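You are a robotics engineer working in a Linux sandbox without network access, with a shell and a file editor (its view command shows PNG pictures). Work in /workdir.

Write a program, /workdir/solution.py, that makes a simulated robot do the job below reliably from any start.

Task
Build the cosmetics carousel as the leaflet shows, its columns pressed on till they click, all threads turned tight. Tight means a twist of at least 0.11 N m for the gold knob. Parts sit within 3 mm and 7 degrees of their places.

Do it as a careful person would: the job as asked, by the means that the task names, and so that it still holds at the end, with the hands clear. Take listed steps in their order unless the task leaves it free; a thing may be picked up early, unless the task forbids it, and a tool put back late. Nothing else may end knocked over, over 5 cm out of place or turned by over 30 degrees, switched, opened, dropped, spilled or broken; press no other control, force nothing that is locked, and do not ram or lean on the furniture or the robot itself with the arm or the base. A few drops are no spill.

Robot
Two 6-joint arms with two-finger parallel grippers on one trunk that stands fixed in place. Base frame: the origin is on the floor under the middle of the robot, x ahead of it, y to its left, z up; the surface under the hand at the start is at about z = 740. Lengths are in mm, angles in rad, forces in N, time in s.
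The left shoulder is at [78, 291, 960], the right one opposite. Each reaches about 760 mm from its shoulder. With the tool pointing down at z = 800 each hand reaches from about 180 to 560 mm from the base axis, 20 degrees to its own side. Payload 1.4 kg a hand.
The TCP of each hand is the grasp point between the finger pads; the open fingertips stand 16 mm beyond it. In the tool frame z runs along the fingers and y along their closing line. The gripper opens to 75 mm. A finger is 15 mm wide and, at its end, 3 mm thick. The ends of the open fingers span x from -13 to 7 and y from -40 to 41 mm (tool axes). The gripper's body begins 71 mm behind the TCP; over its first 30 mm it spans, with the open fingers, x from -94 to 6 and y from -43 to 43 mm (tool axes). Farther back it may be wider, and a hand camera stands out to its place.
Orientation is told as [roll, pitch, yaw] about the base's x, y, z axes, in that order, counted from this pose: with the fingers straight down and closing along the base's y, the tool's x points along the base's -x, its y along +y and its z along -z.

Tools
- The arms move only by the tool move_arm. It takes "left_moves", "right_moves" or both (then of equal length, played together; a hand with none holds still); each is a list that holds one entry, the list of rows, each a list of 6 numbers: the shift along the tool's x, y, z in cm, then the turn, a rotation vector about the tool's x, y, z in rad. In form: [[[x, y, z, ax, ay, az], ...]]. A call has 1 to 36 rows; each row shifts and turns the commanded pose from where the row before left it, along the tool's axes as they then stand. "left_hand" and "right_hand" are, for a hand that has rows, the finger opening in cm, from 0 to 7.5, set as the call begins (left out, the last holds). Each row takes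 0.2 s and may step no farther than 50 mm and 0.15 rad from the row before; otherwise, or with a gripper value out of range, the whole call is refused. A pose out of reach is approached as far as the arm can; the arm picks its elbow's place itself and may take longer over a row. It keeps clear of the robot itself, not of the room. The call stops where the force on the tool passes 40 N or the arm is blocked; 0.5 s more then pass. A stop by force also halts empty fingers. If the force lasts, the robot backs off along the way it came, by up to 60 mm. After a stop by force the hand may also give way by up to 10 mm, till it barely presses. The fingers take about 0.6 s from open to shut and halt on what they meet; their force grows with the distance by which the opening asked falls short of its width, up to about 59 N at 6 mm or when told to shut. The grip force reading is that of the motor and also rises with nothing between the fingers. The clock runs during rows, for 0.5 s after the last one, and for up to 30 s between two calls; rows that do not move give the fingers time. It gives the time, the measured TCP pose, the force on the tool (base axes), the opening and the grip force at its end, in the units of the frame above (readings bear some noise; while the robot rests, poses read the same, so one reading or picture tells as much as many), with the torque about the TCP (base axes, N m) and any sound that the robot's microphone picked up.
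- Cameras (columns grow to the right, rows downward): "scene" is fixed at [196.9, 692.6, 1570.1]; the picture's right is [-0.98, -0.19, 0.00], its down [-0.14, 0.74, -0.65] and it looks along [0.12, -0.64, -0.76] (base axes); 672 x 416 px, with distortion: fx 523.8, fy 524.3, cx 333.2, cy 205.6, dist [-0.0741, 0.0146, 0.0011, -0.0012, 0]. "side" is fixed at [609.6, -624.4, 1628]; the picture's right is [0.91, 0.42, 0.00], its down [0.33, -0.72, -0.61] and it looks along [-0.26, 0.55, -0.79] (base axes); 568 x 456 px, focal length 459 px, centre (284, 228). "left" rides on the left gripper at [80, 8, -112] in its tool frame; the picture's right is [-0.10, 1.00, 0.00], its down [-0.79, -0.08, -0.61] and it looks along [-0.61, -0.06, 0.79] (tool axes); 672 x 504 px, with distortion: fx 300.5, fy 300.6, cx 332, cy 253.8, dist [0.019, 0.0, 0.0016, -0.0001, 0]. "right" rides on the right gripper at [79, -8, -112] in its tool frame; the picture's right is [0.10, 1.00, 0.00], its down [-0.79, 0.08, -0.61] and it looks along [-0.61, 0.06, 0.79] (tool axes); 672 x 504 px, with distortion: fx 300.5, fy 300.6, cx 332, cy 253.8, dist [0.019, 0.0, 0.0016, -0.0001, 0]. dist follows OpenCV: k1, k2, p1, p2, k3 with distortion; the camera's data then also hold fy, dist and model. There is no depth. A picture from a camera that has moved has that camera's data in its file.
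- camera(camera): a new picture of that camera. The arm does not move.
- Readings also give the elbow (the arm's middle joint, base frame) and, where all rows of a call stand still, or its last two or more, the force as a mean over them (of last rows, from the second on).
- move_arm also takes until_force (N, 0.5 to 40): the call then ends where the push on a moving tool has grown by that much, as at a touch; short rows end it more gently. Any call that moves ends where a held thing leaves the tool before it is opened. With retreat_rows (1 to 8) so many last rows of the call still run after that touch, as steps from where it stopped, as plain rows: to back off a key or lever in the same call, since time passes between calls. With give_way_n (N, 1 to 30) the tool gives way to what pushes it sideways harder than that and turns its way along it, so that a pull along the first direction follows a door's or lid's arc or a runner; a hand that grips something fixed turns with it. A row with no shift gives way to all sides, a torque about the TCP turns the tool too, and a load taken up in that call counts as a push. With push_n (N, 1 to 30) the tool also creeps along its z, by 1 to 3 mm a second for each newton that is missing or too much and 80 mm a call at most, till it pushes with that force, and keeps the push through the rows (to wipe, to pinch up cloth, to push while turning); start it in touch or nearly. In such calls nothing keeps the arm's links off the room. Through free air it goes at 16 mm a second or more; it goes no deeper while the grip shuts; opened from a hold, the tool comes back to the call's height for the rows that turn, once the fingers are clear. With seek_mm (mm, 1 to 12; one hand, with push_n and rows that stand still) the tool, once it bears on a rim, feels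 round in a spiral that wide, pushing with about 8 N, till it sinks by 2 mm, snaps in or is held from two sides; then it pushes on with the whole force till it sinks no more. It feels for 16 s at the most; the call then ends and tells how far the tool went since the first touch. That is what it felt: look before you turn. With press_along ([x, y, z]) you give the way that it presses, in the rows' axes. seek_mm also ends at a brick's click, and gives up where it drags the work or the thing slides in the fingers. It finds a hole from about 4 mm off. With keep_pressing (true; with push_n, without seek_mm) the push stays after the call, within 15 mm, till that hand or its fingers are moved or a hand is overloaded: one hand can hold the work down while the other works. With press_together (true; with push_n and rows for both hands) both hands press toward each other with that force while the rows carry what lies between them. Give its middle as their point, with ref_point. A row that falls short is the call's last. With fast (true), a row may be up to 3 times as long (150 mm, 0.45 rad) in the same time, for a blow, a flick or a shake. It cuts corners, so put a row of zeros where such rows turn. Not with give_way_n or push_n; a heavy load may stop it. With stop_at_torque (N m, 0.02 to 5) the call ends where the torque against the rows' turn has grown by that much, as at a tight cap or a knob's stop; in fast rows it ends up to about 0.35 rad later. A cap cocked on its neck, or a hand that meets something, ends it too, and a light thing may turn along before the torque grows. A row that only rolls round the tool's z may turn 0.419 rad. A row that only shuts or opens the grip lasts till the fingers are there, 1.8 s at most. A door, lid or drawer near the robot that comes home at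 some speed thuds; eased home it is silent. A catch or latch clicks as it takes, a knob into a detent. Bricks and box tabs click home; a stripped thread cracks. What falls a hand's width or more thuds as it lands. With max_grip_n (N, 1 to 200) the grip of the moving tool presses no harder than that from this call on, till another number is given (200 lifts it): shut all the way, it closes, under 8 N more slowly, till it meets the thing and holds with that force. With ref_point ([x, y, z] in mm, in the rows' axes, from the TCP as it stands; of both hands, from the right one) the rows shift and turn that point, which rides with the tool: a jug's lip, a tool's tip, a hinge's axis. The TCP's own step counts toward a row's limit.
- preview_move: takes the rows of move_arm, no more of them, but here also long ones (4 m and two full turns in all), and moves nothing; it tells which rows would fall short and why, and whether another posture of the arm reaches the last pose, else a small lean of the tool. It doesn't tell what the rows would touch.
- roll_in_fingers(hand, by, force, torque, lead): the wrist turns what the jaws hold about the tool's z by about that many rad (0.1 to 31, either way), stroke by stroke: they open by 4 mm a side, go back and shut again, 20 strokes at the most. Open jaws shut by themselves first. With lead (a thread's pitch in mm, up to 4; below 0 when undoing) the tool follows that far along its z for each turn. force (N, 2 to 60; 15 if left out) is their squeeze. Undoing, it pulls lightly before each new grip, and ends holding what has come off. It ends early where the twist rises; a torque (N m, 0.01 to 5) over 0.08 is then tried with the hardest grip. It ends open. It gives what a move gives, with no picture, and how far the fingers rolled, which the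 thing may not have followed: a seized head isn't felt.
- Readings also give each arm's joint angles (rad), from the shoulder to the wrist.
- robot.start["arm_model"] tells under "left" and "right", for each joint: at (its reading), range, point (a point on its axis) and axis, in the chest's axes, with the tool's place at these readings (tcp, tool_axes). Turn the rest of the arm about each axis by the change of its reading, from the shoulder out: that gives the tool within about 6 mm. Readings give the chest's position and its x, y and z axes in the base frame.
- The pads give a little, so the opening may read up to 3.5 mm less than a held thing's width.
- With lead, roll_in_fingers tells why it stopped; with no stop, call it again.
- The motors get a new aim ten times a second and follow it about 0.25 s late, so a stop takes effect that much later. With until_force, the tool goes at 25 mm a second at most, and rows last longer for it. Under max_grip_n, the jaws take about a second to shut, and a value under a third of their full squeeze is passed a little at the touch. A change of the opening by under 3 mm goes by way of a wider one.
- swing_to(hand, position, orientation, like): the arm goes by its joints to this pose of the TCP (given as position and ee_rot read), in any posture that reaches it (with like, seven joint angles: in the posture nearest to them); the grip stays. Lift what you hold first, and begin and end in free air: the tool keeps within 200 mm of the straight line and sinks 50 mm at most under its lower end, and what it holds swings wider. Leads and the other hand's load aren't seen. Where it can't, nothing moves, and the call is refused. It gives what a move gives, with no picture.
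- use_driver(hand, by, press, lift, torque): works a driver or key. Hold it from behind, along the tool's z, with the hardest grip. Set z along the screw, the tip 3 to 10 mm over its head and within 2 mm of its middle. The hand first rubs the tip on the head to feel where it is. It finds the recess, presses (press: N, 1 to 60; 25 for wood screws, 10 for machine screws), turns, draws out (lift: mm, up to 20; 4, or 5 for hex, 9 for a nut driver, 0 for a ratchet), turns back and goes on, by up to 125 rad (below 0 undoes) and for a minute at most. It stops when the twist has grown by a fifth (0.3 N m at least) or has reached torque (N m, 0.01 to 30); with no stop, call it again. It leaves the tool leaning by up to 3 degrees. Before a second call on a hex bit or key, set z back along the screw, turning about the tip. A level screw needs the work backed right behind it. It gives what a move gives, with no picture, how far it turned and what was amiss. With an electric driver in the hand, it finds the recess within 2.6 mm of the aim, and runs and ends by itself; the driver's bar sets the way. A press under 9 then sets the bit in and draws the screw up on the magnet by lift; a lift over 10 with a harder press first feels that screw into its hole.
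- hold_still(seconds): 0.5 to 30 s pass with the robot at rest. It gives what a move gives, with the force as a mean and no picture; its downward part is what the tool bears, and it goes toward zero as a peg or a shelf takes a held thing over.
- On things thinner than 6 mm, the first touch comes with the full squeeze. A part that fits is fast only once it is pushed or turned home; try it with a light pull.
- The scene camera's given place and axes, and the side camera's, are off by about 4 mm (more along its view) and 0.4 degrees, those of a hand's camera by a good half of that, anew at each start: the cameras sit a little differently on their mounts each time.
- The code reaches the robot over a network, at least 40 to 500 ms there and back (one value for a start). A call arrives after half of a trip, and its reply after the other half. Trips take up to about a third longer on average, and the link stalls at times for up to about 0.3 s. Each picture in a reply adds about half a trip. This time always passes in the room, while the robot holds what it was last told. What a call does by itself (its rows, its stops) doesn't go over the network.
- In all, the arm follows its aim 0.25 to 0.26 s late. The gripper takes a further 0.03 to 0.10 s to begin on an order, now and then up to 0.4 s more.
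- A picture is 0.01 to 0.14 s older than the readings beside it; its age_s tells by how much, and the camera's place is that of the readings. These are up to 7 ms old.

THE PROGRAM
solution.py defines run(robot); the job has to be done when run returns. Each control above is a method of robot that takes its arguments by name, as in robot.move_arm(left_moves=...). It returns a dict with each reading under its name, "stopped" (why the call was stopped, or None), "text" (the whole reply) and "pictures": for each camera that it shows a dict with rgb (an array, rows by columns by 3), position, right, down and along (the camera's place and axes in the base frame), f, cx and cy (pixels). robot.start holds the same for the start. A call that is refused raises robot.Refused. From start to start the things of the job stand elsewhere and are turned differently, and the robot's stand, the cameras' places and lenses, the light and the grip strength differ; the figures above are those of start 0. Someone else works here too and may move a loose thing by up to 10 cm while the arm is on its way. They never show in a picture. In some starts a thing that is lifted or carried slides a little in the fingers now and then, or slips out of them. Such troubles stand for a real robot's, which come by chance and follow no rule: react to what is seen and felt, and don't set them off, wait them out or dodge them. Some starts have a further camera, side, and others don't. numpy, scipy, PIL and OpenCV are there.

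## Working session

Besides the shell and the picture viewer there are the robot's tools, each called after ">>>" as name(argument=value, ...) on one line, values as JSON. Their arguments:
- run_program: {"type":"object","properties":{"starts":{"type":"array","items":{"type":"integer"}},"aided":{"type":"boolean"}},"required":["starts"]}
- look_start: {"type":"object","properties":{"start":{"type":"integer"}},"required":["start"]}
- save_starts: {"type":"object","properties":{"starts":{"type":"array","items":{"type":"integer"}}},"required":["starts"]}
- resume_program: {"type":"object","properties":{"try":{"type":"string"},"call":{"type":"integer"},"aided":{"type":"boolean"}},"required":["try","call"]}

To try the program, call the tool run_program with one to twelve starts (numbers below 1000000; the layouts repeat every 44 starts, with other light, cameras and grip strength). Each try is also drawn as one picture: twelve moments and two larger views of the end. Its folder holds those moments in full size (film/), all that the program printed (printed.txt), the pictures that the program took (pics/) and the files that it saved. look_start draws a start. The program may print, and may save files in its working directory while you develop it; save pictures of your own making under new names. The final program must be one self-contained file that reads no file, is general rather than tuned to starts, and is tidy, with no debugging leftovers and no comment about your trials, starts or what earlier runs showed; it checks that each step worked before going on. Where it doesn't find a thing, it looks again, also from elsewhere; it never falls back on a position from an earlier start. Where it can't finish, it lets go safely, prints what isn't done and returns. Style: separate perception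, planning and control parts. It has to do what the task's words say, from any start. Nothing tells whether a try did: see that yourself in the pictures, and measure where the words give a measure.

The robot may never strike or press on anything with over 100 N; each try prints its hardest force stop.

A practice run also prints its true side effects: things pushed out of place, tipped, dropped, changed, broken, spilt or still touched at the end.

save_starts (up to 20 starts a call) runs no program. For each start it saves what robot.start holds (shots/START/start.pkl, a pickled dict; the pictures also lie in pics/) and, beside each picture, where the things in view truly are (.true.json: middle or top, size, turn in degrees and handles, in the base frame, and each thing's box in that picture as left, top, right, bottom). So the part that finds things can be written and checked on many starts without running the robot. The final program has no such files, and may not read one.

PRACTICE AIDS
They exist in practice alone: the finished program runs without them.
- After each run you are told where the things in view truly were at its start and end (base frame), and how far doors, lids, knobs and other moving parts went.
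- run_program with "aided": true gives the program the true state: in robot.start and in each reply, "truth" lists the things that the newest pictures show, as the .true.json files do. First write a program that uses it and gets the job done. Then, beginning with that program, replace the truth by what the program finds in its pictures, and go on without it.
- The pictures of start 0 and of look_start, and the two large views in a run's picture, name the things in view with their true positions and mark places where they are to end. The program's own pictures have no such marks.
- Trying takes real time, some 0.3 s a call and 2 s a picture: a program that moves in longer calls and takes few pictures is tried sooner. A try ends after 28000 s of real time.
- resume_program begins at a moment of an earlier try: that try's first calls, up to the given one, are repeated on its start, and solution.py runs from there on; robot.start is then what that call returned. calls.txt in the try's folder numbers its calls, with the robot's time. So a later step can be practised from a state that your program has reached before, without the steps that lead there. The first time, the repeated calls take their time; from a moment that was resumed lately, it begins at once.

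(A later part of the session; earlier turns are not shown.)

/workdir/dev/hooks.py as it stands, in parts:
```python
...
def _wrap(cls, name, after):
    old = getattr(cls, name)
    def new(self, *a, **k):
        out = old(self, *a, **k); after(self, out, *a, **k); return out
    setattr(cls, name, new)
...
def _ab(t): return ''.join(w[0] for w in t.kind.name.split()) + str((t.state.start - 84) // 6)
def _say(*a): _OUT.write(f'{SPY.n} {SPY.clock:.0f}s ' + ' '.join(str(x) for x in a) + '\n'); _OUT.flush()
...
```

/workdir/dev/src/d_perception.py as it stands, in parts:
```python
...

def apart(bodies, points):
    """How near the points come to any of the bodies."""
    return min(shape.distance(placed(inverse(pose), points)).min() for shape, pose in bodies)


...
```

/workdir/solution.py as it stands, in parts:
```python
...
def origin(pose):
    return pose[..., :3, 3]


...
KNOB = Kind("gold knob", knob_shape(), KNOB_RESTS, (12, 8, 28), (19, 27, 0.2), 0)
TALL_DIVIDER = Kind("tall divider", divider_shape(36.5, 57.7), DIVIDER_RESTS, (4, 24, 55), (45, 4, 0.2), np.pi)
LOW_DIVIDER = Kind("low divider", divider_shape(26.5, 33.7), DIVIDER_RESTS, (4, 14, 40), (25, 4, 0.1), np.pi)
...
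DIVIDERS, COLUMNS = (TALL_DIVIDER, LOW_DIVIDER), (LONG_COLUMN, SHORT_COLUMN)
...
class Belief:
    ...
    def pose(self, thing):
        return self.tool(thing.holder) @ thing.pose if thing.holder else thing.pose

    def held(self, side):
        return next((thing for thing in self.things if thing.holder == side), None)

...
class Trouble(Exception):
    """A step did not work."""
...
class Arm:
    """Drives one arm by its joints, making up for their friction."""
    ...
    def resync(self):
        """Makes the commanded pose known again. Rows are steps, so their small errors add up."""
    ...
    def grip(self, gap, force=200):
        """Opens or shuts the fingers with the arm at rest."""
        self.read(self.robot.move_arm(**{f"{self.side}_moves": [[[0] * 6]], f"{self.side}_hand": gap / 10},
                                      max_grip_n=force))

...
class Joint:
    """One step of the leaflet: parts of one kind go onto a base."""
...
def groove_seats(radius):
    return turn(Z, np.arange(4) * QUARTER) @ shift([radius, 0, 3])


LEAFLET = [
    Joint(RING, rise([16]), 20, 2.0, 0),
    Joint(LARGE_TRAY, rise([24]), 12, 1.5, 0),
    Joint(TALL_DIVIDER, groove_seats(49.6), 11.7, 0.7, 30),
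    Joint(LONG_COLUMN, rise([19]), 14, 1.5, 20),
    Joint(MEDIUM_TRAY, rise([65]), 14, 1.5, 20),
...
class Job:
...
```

```bash
cd /workdir; sed -n 331,650p dev/src/f_control.py
```

```text
            arm.relax()
        lying = inverse(scene.tool(side)) @ goal @ inverse(transfer.grip)
        if arrived:
            arm.grip(0, force)
        self.touched(thing)
        any_grip_will_do = thing.kind is KNOB and transfer.stopover is not None
        if not max(EMPTY_GAP, 0 if any_grip_will_do else transfer.width - 4.5) < arm.gap < transfer.width + 2:
            scene.loosen([thing], np.repeat([2, 2 / thing.shape.size], 3))
            self.let_go(side, transfer.span)
            raise Trouble(f"the fingers did not close on the {thing.kind.name}")
        return lying

    def take(self, thing, transfer):
        """Picks a thing up and measures how it sits in the fingers."""
        side, pinched = transfer.side, inverse(transfer.grip)
        self.park(OTHER[side])
        lying = self.clasp(thing, transfer)
        slip = lever(origin(pinched), PAD) @ twist_between(pinched, lying) * [1, 0, 1, 0, 1, 0]
        thing.holder, thing.base, self.arms[side].load = side, None, thing.kind.hold[2]
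        self.scene.put(thing, twisted(pinched, lever(PAD, origin(pinched)) @ slip), [0.8, 0.5, 0.7, 0.012, 0.03, 0.012])
        self.slide(side, 35 * UP, 0.25)
        self.look(side)
        self.check_held(thing)

    def check_held(self, thing):
        """Raises Trouble if the readings or the pictures say that the thing has left its place in the fingers."""
        if thing.lost and self.arms[thing.holder].gap > EMPTY_GAP:
            self.watch(thing)
            self.park(OTHER[thing.holder])
        if thing.lost or self.arms[thing.holder].gap < EMPTY_GAP:
            raise Trouble(f"the {thing.kind.name} has slipped")

    def unhand(self, thing):
        """Takes in that a thing is no longer held."""
        pose = thing.base.pose @ thing.seat if thing.base else self.scene.pose(thing)
        self.arms[thing.holder].load, thing.holder = 0.0, None
        self.scene.put(thing, pose, [1, 1, 1.5, 0.03, 0.03, 0.04])

    def let_go(self, side, width=0):
        """Opens the fingers, backs away and looks at what was left."""
        arm, thing, tool = self.arms[side], self.scene.held(side), self.scene.tool(side)
        if thing:
            self.unhand(thing)
        arm.grip(opening(max(arm.gap + 1, width)))
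        self.slide(side, -BACK_OFF * tool[:3, 2])
        self.look(side)

    def recover(self):
        """After a step went wrong: takes in what has fallen, and draws the hands clear."""
        for side, arm in self.arms.items():
            self.planner.shunned[side].append(self.scene.tool(side))
            thing = self.scene.held(side)
            if thing and arm.gap < EMPTY_GAP:
                self.unhand(thing)
                thing.pose = rise(MAT_TOP - lowest(thing.shape, thing.pose)) @ thing.pose
                thing.misses, thing = 2, None
            arm.load = thing.kind.hold[2] if thing else 0.0
            if self.planner.clearance(side, arm.q, arm.gap, thing).min() < 5:
                with suppress(Trouble):
                    arm.relax()
                    self.slide(side, 30 * UP, 0.2) if thing else self.let_go(side)

    def set_down(self, thing, places):
        """Sets a held thing down on the mat, at the handiest of the places."""
        side = thing.holder
        self.park(OTHER[side])
        pose = self.planner.placing(thing, places, 20)[0]
        if pose is None:
            raise Trouble(f"the {thing.kind.name} can't be set down there")
        q = self.scene.linkages[side].solve(rise(-1) @ pose @ inverse(thing.pose))
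        line = self.planner.straight(side, q, 25 * UP)[::-1]
        self.go(side, line[0], then=[(line, 0.15)])
        self.arms[side].press(q, -2.5 * UP)
        self.arms[side].relax()
        self.let_go(side)
        self.scene.level(thing)

    def home(self, thing, base, seat):
        """Where a held thing belongs, turned as it is held as far as its symmetry allows."""
        period = thing.kind.period if base.kind.period else 0
        return turned_like(base.pose @ seat, self.scene.pose(thing), period)

    def entry(self, side, joint, seat):
        """How a part stands on its base as it begins to go in. The shoulder lowers it on a slant, so a
        divider on the near side has its inner end raised, to pass the hub."""
        place = joint.base.pose @ seat
        near = place[:3, 0] @ unit(origin(self.scene.linkages[side].base - place)) > 0.2
        return seat @ rise(joint.depth) @ (rise(1.5) @ turn(Y, 0.05) if near and joint.kind in DIVIDERS else np.eye(4))

    def hover(self, thing, entry, height=HOVER):
        """Brings a held thing to just over its entry, so that lowering the shoulder alone takes it there."""
        side = thing.holder
        linkage = self.scene.linkages[side]
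        q = linkage.solve(entry @ inverse(thing.pose))
        if joint_room(q) < 0:
            raise Trouble(f"the place of the {thing.kind.name} is out of reach")
        q[1] += height / linkage.jacobian(q, origin(entry))[2, 1]
        line = self.planner.straight(side, q, 22 * UP)[::-1]
        self.go(side, line[0], then=[(line, 0.15)])

    def line_up(self, thing, joint, seat, offset):
        """Looks and corrects till the hovering thing is in line with its seat; gives the shoulder's
        turn that then brings it to the entry."""
        side = thing.holder
        arm, tolerance = self.arms[side], joint.play / np.array([1, 1, 1, 500, 600, 200])
        for attempt in range(8):
            self.look(side)
            self.check_held(thing)
            if joint.base.lost:
                raise Trouble(f"the {joint.base.kind.name} is not where it was")
            entry = self.home(thing, joint.base, self.entry(side, joint, seat @ shift([*offset, 0])))
            change = self.planner.last_turns(side, thing.pose, entry, joint.girth)
            if np.abs(change[3:]).max() > 0.035 or change[1] < 0.003 or attempt == 4:
                self.slide(side, 12 * UP)
                self.hover(thing, entry, HOVER + 1.5 + attempt)
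            elif not thing.misses:
                arm.nudge(change * [0, 0, 0, 1, 1, 1], tolerance)
                left = self.planner.last_turns(side, thing.pose, entry, joint.girth)
                if np.all(np.abs(left) + 0.15 * np.abs(change) < (1.5 + 0.3 * attempt) * tolerance):
                    return left[1]
        raise Trouble(f"the {thing.kind.name} can't be lined up")

    def short_of(self, thing, joint, seat):
        """How far a held thing is above its seat; for a divider, its higher end."""
        pose = inverse(joint.base.pose @ seat) @ self.scene.pose(thing)
        return pose[2, 3] + abs(pose[2, 0]) * joint.girth * (thing.kind in DIVIDERS)

    def insert(self, thing, joint, seat, offset):
        """Lowers a hovering thing into its seat; tells whether it went in."""
        side = thing.holder
        lower = self.line_up(thing, joint, seat, offset)
        arm, linkage = self.arms[side], self.scene.linkages[side]
        sink = -linkage.jacobian(arm.q, origin(self.scene.pose(thing)))[2, 1]
        arm.lower(lower + ENTERED / sink, 1.2 / sink)
        home, pose = self.home(thing, joint.base, seat @ rise(-1)), self.scene.pose(thing)
        if thing.kind in DIVIDERS:
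            home = shift(origin(home - pose)) @ pose
        seated = linkage.solve(home @ inverse(thing.pose))
        if joint_room(seated) < 0:
            raise Trouble(f"the place of the {thing.kind.name} is out of reach")
        arm.follow([([seated], 0.08)])
        self.scene.loosen([thing], [0.3, 0.1, 0.3, 0.003, 0.02, 0.003])
        self.touched(joint.base)
        if thing.kind is KNOB:
            arm.press(seated, -LIGHT_FORCE * UP)
            arm.relax()
        if thing.kind is KNOB or self.watcher:
            self.look(side)
        return self.short_of(thing, joint, seat) < max(2, joint.depth - 4.5)

    def fit(self, thing, joint):
        """Puts a held thing into one of the joint's seats and keeps hold of it; gives that seat."""
        side, scene = thing.holder, self.scene
        self.park(OTHER[side])
        pose, index = self.planner.placing(thing, joint.base.pose @ joint.seats, joint.depth + HOVER)
        if pose is None:
            raise Trouble(f"the {thing.kind.name} can't be put in with this grip")
        seat = joint.seats[index]
        if thing.shape.size > 50:
            tool = pose @ rise(joint.depth + 30) @ inverse(thing.pose)
            below = joint.base if joint.base.shape.size > 50 else joint.base.base
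            q = self.planner.viewpoint(self.views[side], placed(below.pose, below.shape.corners),
                                       shift(-origin(tool))[None] @ tool,
                                       scene.linkages[side].solve(pose @ rise(joint.depth) @ inverse(thing.pose)))
            if q is not None:
                self.go(side, q)
                self.look(side)
                self.check_held(thing)
        period = thing.kind.period if joint.base.kind.period else 0
        self.hover(thing, turned_like(joint.base.pose @ self.entry(side, joint, seat), pose, period))
        if thing.kind in DIVIDERS:
            self.watch(thing)
        for offset in joint.play * np.array(SEARCH_PATTERN):
            if self.insert(thing, joint, seat, offset):
                return inverse(joint.base.pose) @ self.home(thing, joint.base, seat)
            self.slide(side, (joint.depth + 18 - self.short_of(thing, joint, seat)) * UP, 0.15)
            self.watch(thing)
            self.hover(thing, self.home(thing, joint.base, self.entry(side, joint, seat)))
            self.look(OTHER[side])
        raise Trouble(f"the {thing.kind.name} does not go in")

    def touched(self, thing):
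        """Allows that a thing, and each one that it sits on, gave way a little."""
        while thing:
            spin = 0.05 if thing.kind is LARGE_TRAY else 0.005
            self.scene.loosen(self.scene.stack(thing), [0.4, 0.4, 0.1, 0.002, 0.002, spin])
            thing = thing.base

    def all_clicked(self):
        """Whether each built-in column was heard to click, and again after it was heard to come loose."""
        heard = " ".join(self.sounds)
        built = [thing for thing in self.scene.things if thing.kind in COLUMNS and thing.base]
        return heard.count("snap") - heard.count("pop") >= len(built)

    def press_till_clicked(self, side, q):
        """Presses down the middle of the carousel, ever harder, till all its columns have clicked."""
        for force in CLICK_FORCES:
            self.arms[side].press(q, -force * UP)
            if self.all_clicked():
                break
        self.arms[side].relax()

    def push_home(self, thing, joint, seat):
        """Presses an inserted thing down, lets go of it and checks that it sits."""
        side = thing.holder
        arm = self.arms[side]
        q = self.planner.straight(side, arm.q, -np.clip(self.short_of(thing, joint, seat), 0, 5) * UP)[-1]
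        thing.base, thing.seat = joint.base, seat
        with suppress(Trouble):
            if thing.kind in (*ASIDE, KNOB):
                arm.press(q, -LIGHT_FORCE * UP)
                arm.relax()
            else:
                self.press_till_clicked(side, q)
        self.let_go(side)
        self.check_seat(side, thing)
        if thing.kind in COLUMNS and not self.all_clicked():
            thing.base = None
            raise Trouble(f"the {thing.kind.name} did not click")

    def check_seat(self, side, thing):
        """Raises Trouble unless the newest picture, or one from elsewhere, shows the thing in its seat."""
        eyes = []
        while not (thing.seen and thing.seated):
            if len(eyes) == 2:
                thing.base, thing.misses = None, 0 if thing.seen else 2
                raise Trouble(f"the {thing.kind.name} does not sit in its place")
            eyes.append(self.views[side].eye)
            self.look_closer(side, thing, eyes)

    def turn_carousel(self, carousel, angle, transfer):
        """Turns the built parts on their foot by the topmost one, which comes first."""
        side, scene = transfer.side, self.scene
        self.park(OTHER[side])
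        self.clasp(carousel[0], transfer)
        centre = origin(carousel[0].pose)
        arc = scene.linkages[side].solve(spun(scene.tool(side), centre, np.linspace(0, angle, 9)))
        arc = arc[np.cumprod(joint_room(arc) > 0) > 0]
        self.arms[side].follow([(arc, 0.4)])
        scene.spin(carousel, angle * (len(arc) - 1) / 8)
        self.let_go(side)

    def stroking(self, side, knob, turns):
        """The postures in which a hand holds the knob with each of the tool's turns."""
        head = placed(knob.base.pose @ knob.seat, [KNOB.hold[0] * UP])[0]
        postures = self.scene.linkages[side].solve(shift(head) @ turns)
        if np.sum(joint_room(postures) > 0.03) < 2:
            raise Trouble("the gold knob is out of reach")
        return postures[joint_room(postures) > 0.03]

    def turn_knob(self, side, knob, turns):
        """Takes the open hand back round the knob, grips it and makes one stroke: a brisk one while the
        knob is far from its seat, else in short steps. Tells whether the knob has got tight."""
        arm, postures = self.arms[side], self.stroking(side, knob, turns)
        to_go = np.clip(THREAD_TURN - self.screwed, turn_left(knob) - 4, turn_left(knob) + LAST_TURN)
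        free_steps = min(int((to_go - LAST_TURN) / STROKE_STEP), len(postures) - 1)
        arm.resync()
        arm.follow([(postures[norm(postures - arm.q).argmin()::-1], 0.95)])
        arm.grip(0, SCREWING_GRIP if free_steps > 4 else TIGHTENING_GRIP)
        if arm.gap < KNOB.hold[1] - 4.5:
            raise Trouble("the fingers did not close on the gold knob")
        steps = resisted = 0
        if free_steps > 4:
            steps = free_steps
            arm.stroke(postures[:steps + 1], 3, 0.85)
        while free_steps <= 4 and steps < len(postures) - 2 and resisted < 2:
            steps += 2 - resisted
            resisted = resisted + 1 if arm.stroke(postures[steps - 1:steps + 1], 1.5, 0.6) > TIGHT else 0
        self.screwed += steps * STROKE_STEP
        arm.relax()
        arm.grip(opening(KNOB.hold[1]))
        self.follow_knob(side, knob, steps * STROKE_STEP)
        return resisted == 2

    def follow_knob(self, side, knob, angle):
        """Takes in that the knob has been turned by an angle, and looks how far it has sunk."""
        knob.pose = knob.pose @ rise(-min(angle, turn_left(knob)) / THREAD_TURN * THREAD_LENGTH)
        self.touched(knob)
        self.scene.loosen([knob], [0.3, 0.3, 1, 0.005, 0.005, 0])
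        self.look(side)
        knob.seat = rise(np.clip((inverse(knob.base.pose) @ knob.pose)[2, 3], KNOB_SEAT, KNOB_SEAT + THREAD_LENGTH))
        if knob.lost:
            raise Trouble("the gold knob is not on its stud")

    def screw_on(self, knob, hold, turns):
        """Holds the brush plate, screws the knob down with the other hand and turns it tight."""
        side = OTHER[hold.side]
        self.park(side)
        self.clasp(knob.base, hold)
        self.scene.put(knob, knob.base.pose @ knob.seat, [0.7, 0.7, 1, 0.01, 0.01, 0])
        grip = inverse(knob.pose) @ shift(placed(knob.pose, [KNOB.hold[0] * UP])[0]) @ turns[len(turns) // 2]
        self.clasp(knob, Transfer(side, grip, KNOB.hold[1]), SCREWING_GRIP)
        self.arms[side].grip(opening(KNOB.hold[1]))
        limit = self.screwed + 1.2 * turn_left(knob) + 3 * LAST_TURN
        while not self.turn_knob(side, knob, turns):
            if self.screwed > limit:
                raise Trouble("the gold knob does not get tight")
        self.tight = True
        self.let_go(side)
        self.let_go(hold.side, hold.span)

    def press_down(self, top, transfer):
        """Presses the whole carousel together by its top part."""
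        side = transfer.side
        self.park(OTHER[side])
        self.clasp(top, transfer)
        with suppress(Trouble):
            self.press_till_clicked(side, self.arms[side].q)
        self.let_go(side)
        if not self.all_clicked():
            raise Trouble("a column has come loose")
```

```bash
cd /workdir; cat dev/src/g_job.py; cat dev/hooks.py dev/rig.py dev/mock.py
```

```text
# ======================================================================================
# The job
# ======================================================================================

TRIES = 12  # for each step


@dataclass
class Joint:
    """One step of the leaflet: parts of one kind go onto a base."""
    kind: Kind
    seats: np.ndarray  # where they belong, in the base's axes
    depth: float  # how far they slide in
    play: float  # how far off they may be and still go in
    girth: float  # how far from their axis that play is measured; 0 if they are round there
    base: Thing = None


def groove_seats(radius):
    return turn(Z, np.arange(4) * QUARTER) @ shift([radius, 0, 3])


LEAFLET = [
    Joint(RING, rise([16]), 20, 2.0, 0),
    Joint(LARGE_TRAY, rise([24]), 12, 1.5, 0),
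    Joint(TALL_DIVIDER, groove_seats(49.6), 11.7, 0.7, 30),
    Joint(LONG_COLUMN, rise([20]), 13, 1.5, 20),
    Joint(MEDIUM_TRAY, rise([66]), 13, 1.5, 20),
    Joint(LOW_DIVIDER, groove_seats(39.6), 11.7, 0.7, 25),
    Joint(SHORT_COLUMN, rise([20]), 13, 1.5, 20),
    Joint(SMALL_TRAY, rise([36]), 13, 1.5, 20),
    Joint(SHORT_COLUMN, rise([20]), 13, 1.5, 20),
    Joint(PLATE, rise([36]), 13, 1.5, 20),
    Joint(KNOB, rise([KNOB_SEAT + THREAD_LENGTH]), 3.5, 1.0, 0),
]
CLEARED_BEFORE = {LARGE_TRAY: (*COLUMNS, MEDIUM_TRAY, SMALL_TRAY, PLATE, KNOB), MEDIUM_TRAY: (LOW_DIVIDER,)}


def room_filled(joints):
    """The room that the parts of these steps fill, however the carousel is turned."""
    base, room = np.eye(4), Shape()
    for joint in joints:
        corners = placed(base @ joint.seats[0], joint.kind.shape.corners)
        room.tube(0, norm(corners[:, :2]).max(), corners[:, 2].min(), corners[:, 2].max())
        base = base if joint.kind in ASIDE else base @ joint.seats[0]
    return room.done()


class Job:
    def __init__(self, robot):
        self.hands, self.refused = Hands(robot), robot.Refused
        self.scene, self.planner = self.hands.scene, self.hands.planner
        self.foot = self.scene.add(FOOT)
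        for kind in (LARGE_TRAY, MEDIUM_TRAY, PLATE):
            self.scene.add(kind)
        for rack_kind, kind in ((TALL_RACK, TALL_DIVIDER), (LOW_RACK, LOW_DIVIDER)):
            rack = self.scene.add(rack_kind)
            for y in (-51, -17, 17, 51):
                self.scene.add(kind, rack, shift([0, y, 3.6]))
        for kind in (SMALL_TRAY, RING, LONG_COLUMN, SHORT_COLUMN, SHORT_COLUMN, KNOB):
            self.scene.add(kind)

    def next_joint(self):
        """The first step of the leaflet that is not done, with the seats that are still free."""
        base = self.foot
        for joint in LEAFLET:
            riders = [thing for thing in self.scene.things if thing.base is base and thing.kind is joint.kind]
            free = [seat for seat in joint.seats if all(norm(origin(seat - rider.seat)) > 10 for rider in riders)]
            if free:
                return replace(joint, base=base, seats=np.array(free))
            base = base if joint.kind in ASIDE else riders[0]
        return None

    def loose(self, kind):
        """The parts of a kind that are not built in: first a held one, then by their distance from the foot."""
        parts = [thing for thing in self.scene.things if thing.kind is kind and thing not in self.scene.stack(self.foot)]
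        return sorted(parts, key=lambda part: np.inf if part.pose is None else
                      0 if part.holder else norm(origin(part.pose - self.foot.pose)))

    def relocate(self, thing):
        """Finds a lost thing again, and first what it sat on if that is lost too."""
        eyes = []
        while thing.lost and thing.base and thing.pose is not None and len(eyes) < 2:
            side = self.hands.free_side(origin(thing.pose))
            eyes.append(self.hands.views[side].eye)
            self.hands.look_closer(side, thing, eyes)
        if thing.base and thing.base.lost and (thing.lost or not thing.seen):
            self.relocate(thing.base)
        if thing.lost and thing.base and thing.kind is LARGE_TRAY:
            self.hands.find(self.foot)
        if thing.lost and not thing.holder:
            thing.base = None
            self.hands.find(thing)

    def move_aside(self, thing, suits=lambda place: True):
        """Sets a part down where it is out of the way; tells whether there was such a place."""
        for transfer in self.planner.asides(thing, (room_filled(LEAFLET), self.foot.pose)):
            if suits(transfer.stopover):
                self.hands.take(thing, transfer)
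                self.hands.set_down(thing, [transfer.stopover])
                return True
        return False

    def clear_site(self, kinds):
        """Moves aside the parts of these kinds that the growing carousel would cover or hem in."""
        for count, joint in enumerate(LEAFLET):
            for thing in self.loose(joint.kind) if joint.kind in kinds else ():
                with suppress(Trouble):
                    self.relocate(thing)
                tower = room_filled(LEAFLET[:count + (joint.kind in DIVIDERS)]), self.foot.pose
                if not thing.lost and self.planner.in_the_way(thing, tower):
                    self.move_aside(thing)

    def make_room(self, thing, goals, lift):
        """Moves aside a loose part that keeps the hands from a thing or its goals; tells whether it did."""
        others = [other for other in self.scene.things
                  if not other.lost and not other.base and other.kind.hold and other not in (thing, self.foot)]
        others.sort(key=lambda other: norm(origin(other.pose - thing.pose)) - other.shape.size)
        gone = {}
        while others and not self.planner.feasible(thing, goals, lift, gone):
            gone[others.pop(0)] = None
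        if not gone or not self.planner.feasible(thing, goals, lift, gone):
            return False
        hindrance = list(gone)[-1]
        return self.move_aside(hindrance, lambda place: self.planner.feasible(thing, goals, lift, gone | {hindrance: place}))

    def fetch(self, joint):
        """Picks up a part for the joint. Gives it, or None if it had to be set down for a new grip."""
        lift = joint.depth + 15
        for thing in self.loose(joint.kind):
            self.relocate(thing)
            carousel = [part for part in self.scene.stack(self.foot) if part.kind not in (FOOT, RING)]
            carousel.sort(key=lambda part: part is not joint.base)
            for _ in range(4 if carousel else 0):
                turning = self.planner.turning(thing, joint.base.pose @ joint.seats, lift, carousel)
                if not turning:
                    break
                self.hands.turn_carousel(carousel, *turning)
            if thing.holder:
                return thing
            transfer = self.planner.transfer(thing, joint.base.pose @ joint.seats, lift)
            if transfer:
                self.hands.take(thing, transfer)
                if transfer.stopover is None:
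                    return thing
                return self.hands.set_down(thing, [transfer.stopover])
        for thing in self.loose(joint.kind):
            if self.make_room(thing, joint.base.pose @ joint.seats, lift):
                return None
            thing.misses += 2
        raise Trouble(f"no hand can bring the {joint.kind.name} to its place")

    def mount(self, joint):
        """Puts one more part of the joint's kind in its place."""
        self.relocate(joint.base)
        if not self.loose(joint.kind)[0].holder:
            for rider in self.scene.stack(joint.base)[1:]:
                if rider.lost or not rider.seated:
                    self.hands.check_seat(self.hands.free_side(origin(rider.pose)), rider)
            self.clear_site(CLEARED_BEFORE.get(joint.kind, ()))
        thing = self.fetch(joint)
        if thing:
            self.hands.push_home(thing, joint, self.hands.fit(thing, joint))

    def free_hands(self, keep=None):
        """Sets down whatever the hands hold, unless it is of the kind to keep."""
        for thing in filter(None, map(self.scene.held, SIDES)):
            if thing.kind is not keep:
                self.hands.set_down(thing, self.planner.stopovers(thing))

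    def tighten(self):
        """Screws the knob tight, then makes sure that this has left all the joints pressed home."""
        knob = next(part for part in self.scene.stack(self.foot) if part.kind is KNOB)
        if knob.lost:
            knob.base, self.hands.screwed, self.hands.tight = None, 0.0, False
            raise Trouble("the gold knob has come off")
        if not self.hands.tight:
            plan = self.planner.screwing(knob)
            if plan is None:
                raise Trouble("the hands can't both hold the carousel and turn the gold knob")
            self.hands.screw_on(knob, *plan)
        costs, transfers = self.planner.options(knob, knob.pose[None], 0)
        self.hands.press_down(knob, transfers[costs.argmin()])

    def inspect(self):
        """Looks at the finished carousel from both sides; raises Trouble if a part is out of its place."""
        built = self.scene.stack(self.foot)[1:]
        for part in built:
            self.scene.loosen(self.scene.stack(part), [0.3, 0.3, 0.3, 0.005, 0.005, 0.005])
        for side in SIDES:
            self.hands.park(OTHER[side])
            self.hands.look_closer(side, next(part for part in built if part.kind is MEDIUM_TRAY), [])
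        for part in built:
            if part.lost or not part.seated:
                self.scene.loosen(self.scene.stack(part), [1, 1, 1, 0.02, 0.02, 0.02])
                self.hands.check_seat(side, part)
            if part.kind is KNOB and part.seat[2, 3] > KNOB_SEAT + 2:
                raise Trouble("the gold knob has stuck above its seat")

    def build(self):
        """Works through the leaflet, trying each step anew when it goes wrong."""
        tries = Counter()
        while True:
            joint = self.next_joint()
            step = joint and (joint.base, joint.kind, len(joint.seats))
            tries[step] += 1
            if tries[step] > TRIES:
                raise Trouble(f"the {joint.kind.name} is not in its place" if joint else "the gold knob is not tight")
            try:
                if not joint:
                    return self.tighten()
                self.free_hands(keep=joint.kind if tries[step] % 3 else None)
                self.mount(joint)
            except (Trouble, self.refused) as trouble:
                print(f"Trying again: {trouble}.")
                self.hands.recover()

    def undone(self):
        """What is still missing, in words."""
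        kinds = dict.fromkeys(joint.kind for joint in LEAFLET)
        missing = [f"{len(self.loose(kind))} x {kind.name}" for kind in kinds if self.loose(kind)]
        return ", ".join(missing + ["tightening the knob"] * (not self.hands.tight)) or "the final check"

    def stand_back(self):
        """Leaves the hands empty and away from the work."""
        with suppress(Trouble, self.refused):
            self.hands.recover()
            self.free_hands()
        for side in 2 * list(SIDES):
            with suppress(Trouble, self.refused):
                self.hands.park(side)


def run(robot):
    job = Job(robot)
    try:
        job.hands.survey()
        job.build()
        job.inspect()
        print("The carousel is built: its columns have clicked and the knob is tight.")
    except Exception as trouble:
        print(f"Stopped: {trouble}. Not done: {job.undone()}.")
    if job.scene.mat:
        job.stand_back()

# ---- development hooks ----
import pickle, sys, time, traceback
np.set_printoptions(precision=2, suppress=True, linewidth=190)
LOG = []; T0 = time.time(); CAP = 10500
class Spy:
    def __init__(s, r): s.r = r; s.start = r.start; s.Refused = r.Refused; s.n = 0; s.clock = 0; s.truth = r.start.get('truth'); s.note('start', {}, r.start)
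    def note(s, name, kw, out):
        o = {k: v for k, v in out.items() if k not in ('pictures', 'arm_model') and (k != 'text' or name != 'move_arm')}
        o['pictures'] = {c: {k: v for k, v in p.items() if k != 'rgb'} for c, p in (out.get('pictures') or {}).items()}
        s.clock = out.get('clock', s.clock); s.truth = out.get('truth') or s.truth
        LOG.append(dict(n=s.n, call=name, wall=time.time() - T0, kw={k: v for k, v in kw.items() if 'moves' not in k}, out=o))
    def __getattr__(s, name):
        def f(**kw):
            if time.time() - T0 > CAP: raise TimeoutError
            out = getattr(s.r, name)(**kw); s.n += 1; s.note(name, kw, out); return out
        return f
def _wrap(cls, name, after):
    old = getattr(cls, name)
    def new(self, *a, **k):
        out = old(self, *a, **k); after(self, out, *a, **k); return out
    setattr(cls, name, new)
_wrap(Arm, 'play', lambda s, o, *a, **k: LOG[-1].update(side=s.side, q=s.q.copy(), aim=s.aim.copy(), aims=np.array(a[0])))
_wrap(Arm, 'follow', lambda s, o, *a, **k: LOG[-1].update(follow=1, trim=s.friction_trim.copy(), slack=s.slack.copy()))
_wrap(Arm, 'picture', lambda s, o: LOG[-1].update(side=s.side, q=s.q.copy(), aim=s.aim.copy(), slack=s.slack.copy(), gap=s.gap))

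def _ab(t): return ''.join(w[0] for w in t.kind.name.split()) + str((t.state.start - 84) // 6)
def _say(*a): _OUT.write(f'{SPY.n} {SPY.clock:.0f}s ' + ' '.join(str(x) for x in a) + '\n'); _OUT.flush()
_OUT = open('trace.txt', 'w')
_wrap(Scene, 'track', lambda s, o, v, t, *a, **k: setattr(t, '_fit', (o.support, o.shown, o.spread)))
def _state(sc):
    return dict(things=[(t.pose, t.holder, t.base and sc.things.index(t.base), t.seat, t.seen, t.misses) for t in sc.things], err={k: (l.mount, l.errors) for k, l in sc.linkages.items()},
                mat=sc.mat and (sc.mat[0].boxes[0], sc.mat[1]), arms={k: {n: getattr(a, n) for n in ('q', 'aim', 'slack', 'gap', 'load', 'friction_trim', 'pulse_trim')} for k, a in sc.arms.items()})
BASE_ = [None]
_wrap(Job, "next_joint", lambda s, o: BASE_.__setitem__(0, o and o.base))
def _looked(s, o, side):
    LOG[-1].update(state=_state(s.scene), cov=s.scene.covariance.astype(np.float32))
    _say('  look', side[0], ' '.join(f"{_ab(t)}{'*' if t.holder else ''}{'' if t.seen else '!'}:{t._fit[0]*100:.0f}/{t._fit[1]*100:.0f}" for t in s.scene.things if t.pose is not None and (t.holder or t.misses or t is BASE_[0])))
_wrap(Hands, 'look', _looked)
_KNOWN = ('stops so far', 'left_', 'right_', 'left joints allow', 'right joints allow', 'clock', 'stopped', 'text', 'pictures', 'truth', 'chest', 'arm_model')
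def _read(s, o, r):
    s.force = np.array(r[s.side + '_ft_force']); s.torque = np.array(r[s.side + '_wrist_torque'])
    x = {k: v for k, v in r.items() if not k.startswith(_KNOWN)}
    if x or r.get('stopped'): _say('  REPLY', x, r.get('stopped'))
_wrap(Arm, 'read', _read)
_wrap(Planner, 'last_turns', lambda s, o, *a: _say('  turns', (o[[1, 3, 4, 5]] * 1e3).round(1)))
_wrap(Hands, 'short_of', lambda s, o, t, *a: _say('  short', round(o, 1), s.arms[t.holder].force))
_wrap(Arm, 'press', lambda s, o, q, f: _say('  press', round(norm(f)), s.force))
_wrap(Arm, 'grip', lambda s, o, *a, **k: _say('  grip', a, s.gap))
_wrap(Scene, 'follow_slide', lambda s, o, v, t: _say('SLIDE', t.seen))
_la = Hands.watch
def _lac(s, t):
    p = t.pose; _la(s, t); _say('ACROSS', t.seen, twist_between(p, t.pose) * [1, 1, 1, 57, 57, 57])
Hands.watch = _lac
_lo = Arm.lower
def _low(s, a, tol):
    g = s.q[1] + a; n = SPY.n; _lo(s, a, tol); _say('  low', *[round((g - e['q'][1]) / tol * 1.2, 1) for e in LOG[n + 1:]])
Arm.lower = _low
_wrap(Belief, 'spin', lambda s, o, t, a: _say('SPIN', round(a * 57)))
_wrap(Arm, 'stroke', lambda s, o, *a: _say('TOR', round(o * 100)))
_wrap(Hands, 'turn_knob', lambda s, o, side, k, *a: _say('KNOB', round(s.screwed, 1), '!' * (not k.seen), origin(inverse(k.base.pose) @ k.pose) - [0, 0, KNOB_SEAT]))
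_clasp = Hands.clasp
def _cl(s, t, o, *a):
    _say('TRANSFER', _ab(t), origin(t.pose).round(), o.side[0], o.width, 'tilt', round(np.degrees(np.pi - lean_of(t.pose @ o.grip))), f'skew{o.skew}' * bool(o.skew), 'incl', round(57 * (t.pose @ o.grip)[2, 1]), '' if o.stopover is None else f'via {o.stopover[2, :3].round(1)}'); return _clasp(s, t, o, *a)
Hands.clasp = _cl
_wrap(Trouble, '__init__', lambda s, o, *a: _say('TROUBLE', *a))
_wrap(Scene, 'search', lambda s, o, ts, v, *a: len(ts) == 1 and _say('SEARCH', _ab(ts[0]), None if ts[0].lost else (origin(ts[0].pose).round(), ts[0].pose[2, :3].round(2))))
def _ck(tag):
    pickle.dump(dict(_state(JOB.scene), cov=JOB.scene.covariance), open(f'ck{SPY.n}.pkl', 'wb')); _say('CHECKPOINT', tag)
def _pushed(s, o, side, t):
    _say('OK', twist_between(np.eye(4), inverse(t.base.pose @ t.seat) @ t.pose) * [1, 1, 1, 57, 57, 57]); _ck(_ab(t))
_wrap(Hands, 'check_seat', _pushed)
_wrap(Hands, 'survey', lambda s, o: _ck('survey lost: ' + ' '.join(_ab(t) for t in s.scene.things if t.lost)))
_wrap(Job, '__init__', lambda s, o, r: globals().update(JOB=s))
_un = Job.undone
def _und(s):
    if not isinstance(sys.exc_info()[1], (Trouble, TimeoutError)): traceback.print_exc()
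    return _un(s)
Job.undone = _und
_run = run
def run(robot):
    global SPY
    t0 = time.time(); SPY = Spy(robot)
    try: _run(SPY)
    except TimeoutError: print('CAPPED')
    except Exception: traceback.print_exc()
    pickle.dump(LOG, open('log.pkl', 'wb')); print('real', round(time.time() - t0), 'cpu', round(time.process_time()), 'sim', round(SPY.clock))

CAP = 4300
def _rig(s, o):
    if s.scene.things[9].pose is None or s.scene.things[9].pose[0, 3] > 228: LEAFLET[:] = [j for j in LEAFLET if j.kind not in DIVIDERS]
_wrap(Hands, 'survey', _rig)
exec(open('/workdir/dev/off.py').read())
import traceback
class Fake:
    class Refused(Exception):pass
    def __init__(s,st):
        s.start=st;a={k:Arm(s,k,[]) for k in SIDES};s.q={k:a[k].q for k in a};s.T={k:a[k].nominal.tool(a[k].q) for k in a};s.gap={k:75 for k in a};s.t=0;s.n=0;s.width=0;s.np=0
    def out(s):
        o=dict(stopped=None,clock=s.t,heard="snap")
        for k,q in s.q.items():
            T=Linkage(k).tool(q);g=-SIDES[k];o[k+'_position']=origin(T);o[k+'_ee_rot']=Rotation.from_matrix((T@inverse(pointing(0,0)))[:3,:3]).as_euler('xyz')
            o[k+'_joint angles']=[g*q[0],q[1],0,q[2],q[3],g*q[4]+QUARTER,g*q[5]];o[k+'_finger_gap']=s.gap[k];o[k+'_ft_force']=[0,0,0];o[k+'_wrist_torque']=[0,0,.2]
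        return o
    def move_arm(s,**kw):
        s.n+=1
        for k in SIDES:
            if k+'_hand' in kw:s.gap[k]=kw[k+'_hand']*10 or s.width
            for r in kw.get(k+'_moves',[[]])[0]:
                assert norm(np.array(r[:3]))<=5 and norm(np.array(r[3:]))<=.15,r
                s.T[k]=s.T[k]@twisted(np.eye(4),np.array(r)*np.repeat([10,1],3));a=Linkage(k).solve(s.T[k]);s.t+=.2
                if joint_room(a)<0:print('   aim beyond limits',k,a);continue
                arm=JOB.hands.arms[k];a=a-arm.bearing(a,arm.load*UP);f=arm.friction(a,np.ones(6))
                if not s.frozen:s.q[k]=np.clip(s.q[k],a-f,a+f)
        s.t+=.8;return s.out()
    frozen=False
def look(s,side):
    R.np+=1;s.views[side]=s.views.get(side) or s.scene.view(side,R.start['pictures'][side])
    for t in s.scene.things:t.seen=t.pose is not None;t.misses=0
    return s.views[side]
Hands.look=look
def survey(s):
    sc=s.scene;sc.mat=MAT
    for t,p in zip([t for t in sc.things if not t.base],POSES):
        if p is not None:sc.put(t,p,np.ones(6)*.01)
    for k in SIDES:s.arms[k].follow([([s.planner.parked(k)],.8)]);s.look(k)
Hands.survey=survey
_t=Hands.clasp
def take(s,t,tr,*a):
    R.width=tr.width-1;OUT.append('@'*(t in s.scene.stack(JOB.foot))+''.join(w[0] for w in t.kind.name.split())+tr.side[0].upper()+'%.0f'%np.degrees(np.pi-lean_of(t.pose@tr.grip))+('>' if tr.stopover is not None else ''));return _t(s,t,tr,*a)
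Hands.clasp=take
def sw(s,hand,**k):s.T[hand]=Linkage(hand).tool(s.q[hand]);s.t+=1;s.n+=1;return s.out()
Fake.swing_to=sw
_p=Arm.press
def press(s,*a):R.frozen=True;_p(s,*a)
Arm.press=press
_r=Arm.relax
def relax(s):_r(s);R.frozen=False
Arm.relax=relax
_k=Hands.turn_knob
def tk(s,side,k,*a):k.pose=k.base.pose@rise(KNOB_SEAT);return _k(s,side,k,*a)
Hands.turn_knob=tk
_j=Job.__init__
def ji(s,r):_j(s,r);globals()['JOB']=s
Job.__init__=ji
exec(open('/workdir/dev/why.py').read())
for s in map(int,sys.argv[1:]):
    R=Fake(pickle.load(open(f'/workdir/shots/{s}/start.pkl','rb')));S=pickle.load(open(f'/workdir/dev/sur/{s}.sur','rb'));POSES=S['poses'];MAT=(Shape().box(*S['half'][:2],0,748).done(),S['mat']);OUT=[];t0=time.time()
    try:run(R)
    except Trouble as e:OUT.append(str(e))
    except Exception:traceback.print_exc()
    print(s,round(time.time()-t0),'cpu',round(R.t),'s',R.n,R.np,' '.join(OUT))
    import resource;print('rss',resource.getrusage(0).ru_maxrss//1024)
```

```bash
cd /workdir; sed -i 's/^def apart(bodies, points)/def nearness(bodies, points)/; s/apart(bodies, /nearness(bodies, /' dev/src/d_perception.py; grep -n "nearness\|apart" dev/src/*.py; cat dev/off.py dev/why.py dev/rs.py dev/ed.py dev/st.py; (python dev/mock.py 22 25 > /tmp/m1.txt 2>&1 &  python dev/mock.py 39 41 > /tmp/m2.txt 2>&1; wait); cat /tmp/m1.txt /tmp/m2.txt
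```

```text
dev/src/d_perception.py:311:def nearness(bodies, points):
dev/src/d_perception.py:329:        if not showing or spot[2] > MAT_TOP and nearness(bodies, [spot]) > shape.size:
dev/src/d_perception.py:349:            gap, bottom = nearness(bodies, points), lowest(shape, fit.pose)
dev/src/e_planning.py:142:        apart = (cdist(centres.reshape(-1, 3), others) - other_radii).min(axis=1).reshape(room.shape)
dev/src/e_planning.py:145:        return np.concatenate([np.min([room, apart - radii - berth, as_read - radii], axis=0), palm], axis=-1)
dev/src/e_planning.py:245:        apart = norm(placed(inverse(tower[1]) @ thing.pose, thing.shape.corners)[:, :2]).min()
dev/src/e_planning.py:248:        return apart < tower[0].corners[:, 0].max() + 7 or later > self.pickings(thing, 25)[0].min() + REGRIP_COST
import sys,os,warnings;warnings.simplefilter("ignore");os.environ["OMP_NUM_THREADS"]=os.environ["OPENBLAS_NUM_THREADS"]="1";sys.path.insert(0,'/workdir/dev')
src=''.join(open(f'/workdir/dev/src/{f}').read() for f in sorted(os.listdir('/workdir/dev/src')) if f.endswith('.py'))
open('/tmp/sol_%d.py'%os.getpid(),'w').write(src);exec(compile(src,'/tmp/sol_%d.py'%os.getpid(),'exec'))
import pickle,glob,time,types
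from PIL import Image
np.set_printoptions(precision=2,suppress=True,linewidth=190)
def load(run):
    L=pickle.load(open(f'/workdir/runs/{run}/log.pkl','rb'))
    F=sorted([f for f in glob.glob(f'/workdir/runs/{run}/pics/*.png') if '/000_' not in f],key=lambda f:int(os.path.basename(f).split('_')[0]))
    C=[e for e in L if e['call']=='camera']
    for e,f in zip(C,F[-len(C):]):e['file']=f
    return L
def pic(run,e,side):
    return dict(e['out']['pictures'][side],rgb=np.array(Image.open(e.get('file',f"/workdir/runs/{run}/pics/000_{side}.png")).convert('RGB')))
def draw(view,bodies,sc=2,mask=True):
    im=cv2.resize((255*(view.rgb/255)**.7*((.7+.3*view.beside_robot[...,None]) if mask else 1)).astype(np.uint8),None,fx=sc,fy=sc,interpolation=cv2.INTER_CUBIC)
    for i,(sh,T) in enumerate(bodies):
        if len(sh.edges):
            e=view.visible_edges(sh,T,bodies[:i]+bodies[i+1:])[0]
            for u in view.project(placed(T,e[:,:3])): cv2.circle(im,tuple(np.round(((u+.5)*sc-.5)*16).astype(int)),10,(255,255,0) if sh.colour not in('gold','bamboo') else (0,255,255),-1,cv2.LINE_AA,4)
    return im
def sheet(ims,cols,out='/workdir/dev/m.png'):
    ims=list(ims)+[np.zeros_like(ims[0])]*(-len(ims)%cols)
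    Image.fromarray(np.vstack([np.hstack(ims[i:i+cols]) for i in range(0,len(ims),cols)])).save(out)
TN={'foot':'carousel foot','large tray':'large round tray','medium tray':'medium round tray','small tray':'small round tray','long column':'long bamboo column','short column':'short bamboo column'}
def err(t,truth,pose=None):
    pose=t.pose if pose is None else pose
    c=placed(pose,[t.shape.centre])[0];n=t.kind.name
    if 'rack' in n: C=[np.mean([x['centre'] for x in truth if x['name']==n[8:-1]],0)-[0,0,2]]
    else: C=[np.array(x['centre']) for x in truth if x['name']==TN.get(n,n)]
    return min([c-x for x in C],key=norm) if C else c*np.nan
def why(pl,thing,goals,lift):
    sc=pl.scene
    for name,places in(('pick',thing.pose[None]),('place',np.array(goals))):
        for side in SIDES:
            w,poses,_=grips(thing.kind)[0];T=places[:,None,None]@(symmetries(thing.kind)@poses[:,None]);o=[]
            for c in range(len(poses)):
                t=T[:,c].reshape(-1,4,4);ok=t[:,2,2]<-.2;ch='.'
                for k,(st,gap) in enumerate(((t,opening(w)),(t,w),(t@rise(-BACK_OFF),opening(w)),(rise(lift)@t,w))):
                    q=sc.linkages[side].solve(st);ok=ok&(joint_room(q)>.04)
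                    if not ok.any():ch='.-bl'[k];break
                    r=pl.clearance(side,np.nan_to_num(q),gap,None,[thing],pl.parked(OTHER[side]));m=np.where(ok,r.min(1),-99);ok=ok&(m>-.5)
                    if not ok.any():ch='[%s%d]'%('OCBL'[k],r[m.argmax()].argmin());break
                else:ch='+'
                o.append(ch)
            print('  ',name,side[0],origin(places[0]).round(),''.join(o))
_tr=Planner.transfer
def tr(s,*a):
    o=_tr(s,*a)
    if o is None:why(s,*a)
    return o
Planner.transfer=tr
# rs.py RUN... : replays the survey with the current code; saves dev/sur/LAYOUT.sur
exec(open('/workdir/dev/off.py').read())
def replay(run):
    L=load(run);C=[e for e in L if e['call']=='camera'];st=dict(L[0]['out']);st['pictures']={s:pic(run,L[0],s) for s in SIDES}
    def picture(s):
        e=C.pop([c['side'] for c in C].index(s.side));vars(s).update(q=e['q'],slack=e['slack'],gap=e['gap']);return pic(run,e,s.side)
    Arm.picture=picture;Arm.follow=lambda *a:None;V=[];ov=Scene.view
    def view(s,*a):V.append(ov(s,*a));return V[-1]
    Scene.view=view;job=Job(types.SimpleNamespace(start=st,Refused=OSError));job.hands.survey();Scene.view=ov
    return job,V[3::2],L
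def crops(sc,V,t,c=None,n=8):
    c=placed(t.pose,[t.shape.centre])[0] if c is None else c;ims=[]
    for v in sorted(V,key=lambda v:norm(v.eye-c)):
        u=v.project(c).astype(int)
        if 0<u[0]<672 and 0<u[1]<362 and v.beside_robot[u[1],u[0]]:ims.append(cv2.getRectSubPix(draw(v,[(t.shape,t.pose)] if t.pose is not None else [],4,False),(160,160),(4.*u[0],4.*u[1])))
    return (ims+[np.zeros((160,160,3),np.uint8)]*n)[:n]
if sys.argv[0].endswith('rs.py'):
  ims=[];show=None
  for run in sys.argv[1:]:
    if run.isupper():show=eval(run);continue
    t0=time.time();job,V,L=replay(run);sc=job.scene;n=int(run.split('start')[1])%44
    pickle.dump(dict(poses=[t.pose for t in sc.things if not t.base],mat=sc.mat[1],half=sc.mat[0].boxes[0][1]),open(f'/workdir/dev/sur/{n}.sur','wb'))
    pickle.dump(([(v.side,v.q,v.slack) for v in V],{k:l.errors for k,l in sc.linkages.items()},[t.pose for t in sc.things],sc.covariance),open(f'/tmp/{run}.st','wb'))
    tr=[x for e in L[:30] for x in e['out'].get('truth') or []];o=[]
    for t in sc.things:
        a=''.join(w[0] for w in t.kind.name.split())
        if t.pose is None:o.append(a+':LOST')
        elif not t.base and lean_of(t.pose)>.1:o.append(f'{a}:{origin(t.pose).round()} lean{np.degrees(lean_of(t.pose)):.0f} low{lowest(t.shape,t.pose):.0f}')
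        elif tr and t.kind is not SHORT_COLUMN and norm(err(t,tr))>10 and not t.base:o.append(f'{a}:err{err(t,tr).round()}')
    print(run,n,round(time.time()-t0),*o)
    if show:ims+=crops(sc,V,[t for t in sc.things if t.kind is show][-1]) if [t for t in sc.things if t.kind is show][-1].pose is not None else []
  if ims:sheet(ims,8)
def sub(f,a,b,n=1):
    p='/workdir/dev/src/'+f if '/' not in f else f
    s=open(p).read()
    assert s.count(a)>=1,(f,a[:60],'missing')
    assert n==0 or s.count(a)==n,(f,a[:60],s.count(a))
    open(p,'w').write(s.replace(a,b))
def cut(f,a,b,new):
    p='/workdir/dev/src/'+f if '/' not in f else f
    s=open(p).read();i=s.index(a);j=s.index(b,i+1) if b else len(s)
    open(p,'w').write(s[:i]+new+s[j:])
P,C,PL,CT,J,A='d_perception.py','c_parts.py','e_planning.py','f_control.py','g_job.py','b_arm.py'
# attempts per part
import sys,glob,re
for f in sorted(glob.glob(f'/workdir/runs/{sys.argv[1]}/trace.txt')):
    o=[];last=None
    for l in open(f):
        w=l.split()
        if len(w)<3:continue
        if w[2]=='TRANSFER':o.append(' '+re.sub(r'\d','',w[3])+'>'*('via' in l))
        if w[2]=='low' and o:o.append('.')
        if w[2]=='TROUBLE':o.append('!')
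    print(f.split('/')[-2][9:],w[1],''.join(o))
   pick l [649.  86. 748.] ..............[O32][O32][O32][O32][O32]
   pick r [649.  86. 748.] ..................[O32]
   place l [ 577. -158.  772.] ..................+
   place r [ 577. -158.  772.] +++++++++b.++++++++
The carousel is built: its columns have clicked and the knob is tight.
22 55 cpu 1024 s 404 119 grR22 scR45> gkR56> lcR30> ltL45> ltR45 tdR23 tdR38 @ltR38 tdR23 tdR38 lcR30 mtR38 ldR30 ldR38 @mtR60 ldR23 ldR38 scR45 stR45 scR37 bpR45 gkR45 @bpL90 @gkR45 @gkR45
rss 172
The carousel is built: its columns have clicked and the knob is tight.
25 21 cpu 915 s 343 101 grR8 ltL15 tdR0 tdL7 tdR7 tdR15 lcR23 mtR8 ldR15 ldR7 ldR7 ldR7 scL30 stL15 scR15 bpR23 gkR23 @bpL90 @gkR38 @gkR26
rss 186
The carousel is built: its columns have clicked and the knob is tight.
39 66 cpu 1009 s 387 112 grR22 ltL45 tdR15 tdR30 tdL38 tdR23 lcR22 mtR30 ldR23 ldR30 @mtR30 ldR23 ldR30 scR47> scR47> scL30 stL45 scR38 bpR38 gkL28> gkL26 @bpL90 @gkR38 @gkR38
rss 168
The carousel is built: its columns have clicked and the knob is tight.
41 37 cpu 931 s 363 107 grR23 gkR54> ltL30 tdR23 tdR30 tdR38 tdL38 lcR38 mtR37 ldR30 ldR38 ldR38 ldR45 scR37 stL37 scL53 bpR45 gkR34 @bpL90 @gkR52 @gkR45
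rss 178
```

```bash
cd /workdir; sed -e "s#^    for k in SIDES:s.arms\[k\].follow#    for i in (5,10):\n        t=sc.things[i];t.base=None;pl=s.planner.stopovers(t);p=origin(pl[np.random.default_rng(int(os.environ.get('SEED',0))).integers(len(pl))]);sc.put(t,shift(p)@grounded(t.shape,resting([40],[90],[90]))[0],np.ones(6)*.01);print(t.pose[2],p)\n&#" dev/mock.py > dev/mockf.py; (python dev/mockf.py 0 25 > /tmp/m1.txt 2>&1 &  SEED=3 python dev/mockf.py 3 41 > /tmp/m2.txt 2>&1; wait); cat /tmp/m1.txt /tmp/m2.txt
```

```text
[ -0.   1.   0. 750.] [313.94 305.16 748.  ]
[ -0.   1.   0. 750.] [ 531.96 -191.23  748.  ]
The carousel is built: its columns have clicked and the knob is tight.
0 31 cpu 1025 s 394 110 grR8 ltL15 tdL7 tdL7 tdL15 tdL30> tdL45 lcR15 mtR15 ldR7 ldR7 ldR7 ldR15> ldR45> ldR15 scR30 stR38 scL30 bpR23 gkL34 @bpL90 @gkR38 @gkR30
rss 181
[ -0.   1.   0. 750.] [297.05 182.   748.  ]
[ -0.   1.   0. 750.] [204.87 188.13 748.  ]
The carousel is built: its columns have clicked and the knob is tight.
25 32 cpu 1019 s 382 107 grR8 ltL15 tdR0 tdL7 tdR7 tdL30> tdL45 lcR23 mtR8 ldR7 ldR0 ldR7 ldR30> ldR45 scL30 stL15 scR15 bpR23 gkR23 @bpL90 @gkR38 @gkR26
rss 181
[ -0.   1.   0. 750.] [ 331.45 -339.47  748.  ]
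[ -0.   1.   0. 750.] [ 374.01 -405.82  748.  ]
The carousel is built: its columns have clicked and the knob is tight.
3 47 cpu 1075 s 406 113 grR0 scR15> scL0> ltL15 tdR0 tdR7 tdL7 tdR30> tdR45 lcL15 mtR7 ldR7 ldR0 ldR0 ldR45> ldR23 scR7 stL21 scR22 bpR15 gkR22 @bpL90 @gkR30 @gkR23
rss 179
[ -0.   1.   0. 750.] [ 532.97 -288.31  748.  ]
[ -0.   1.   0. 750.] [651.54   4.39 748.  ]
The carousel is built: its columns have clicked and the knob is tight.
41 50 cpu 1064 s 410 114 grR23 gkR54> ltL30 tdR23 tdR30 tdR38 tdR15> tdR30> tdL45 lcR38 ldL45> mtR37 ldR30 ldR38 ldR38 ldL45 scR37 stL37 scL53 bpR45 gkR34 @bpL90 @gkR52 @gkR45
rss 179
```

```bash
cd /workdir; cat > dev/rig.py <<'EOF'

CAP = 2500
RIG = {}
def _rig(s, o):
    rng = RIG['rng'] = np.random.default_rng(int(abs(s.scene.things[0].pose[0, 3]) * 100))
    knob = s.scene.things[19]
    if knob.pose is not None and knob.pose[0, 3] > 635:
        RIG['knob'] = True; return
    kind = TALL_DIVIDER if rng.random() < .55 else LOW_DIVIDER
    LEAFLET[2:] = [Joint(kind, groove_seats(49.6), 11.7, .7, 30)]
_wrap(Hands, 'survey', _rig)
_pl = Arm.play
def _play(s, aims, *a, **k):
    t = JOB.scene.held(s.side)
    if t and t.kind in DIVIDERS and 'thing' not in RIG and len(aims) > 16:
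        RIG['thing'] = t; n = RIG['rng'].integers(5, len(aims)); _pl(s, aims[:n], *a, **k)
        _say('DROP', _ab(t), n, len(aims), origin(JOB.scene.pose(t)).round()); s.grip(14); s.grip(0); s.aim = s.q; s.resync()
        raise Trouble('practice drop')
    _pl(s, aims, *a, **k)
Arm.play = _play
_lo2 = Job.loose
Job.loose = lambda s, kind: [t for t in _lo2(s, kind) if t is RIG.get('thing', t) or kind not in DIVIDERS]
def _stop(s, o, t, *a):
    if t is RIG.get('thing') and t.base or t.kind is KNOB: raise TimeoutError('rig done')
_wrap(Hands, 'push_home', _stop); _wrap(Hands, 'set_down', _stop)
EOF
cat dev/src/*.py dev/hooks.py dev/rig.py > solution.py; python -c "import solution"; cp -r dev/sur /tmp/sur_bak; (python dev/rs.py 021_start17622 021_start17638 > /tmp/m1.txt 2>&1 & python dev/rs.py 021_start17639 021_start17640 > /tmp/m2.txt 2>&1; wait); cat /tmp/m1.txt /tmp/m2.txt
```

```text
021_start17622 22 39
021_start17638 38 54 sc:[ 690. -146.  751.] lean83 low739 gk:[713. -35. 766.] lean141 low740
021_start17639 39 42 sc:[ 712. -136.  750.] lean89 low739 sc:[ 705. -301.  750.] lean73 low739 gk:[534.  39. 765.] lean89 low753
021_start17640 40 39
```

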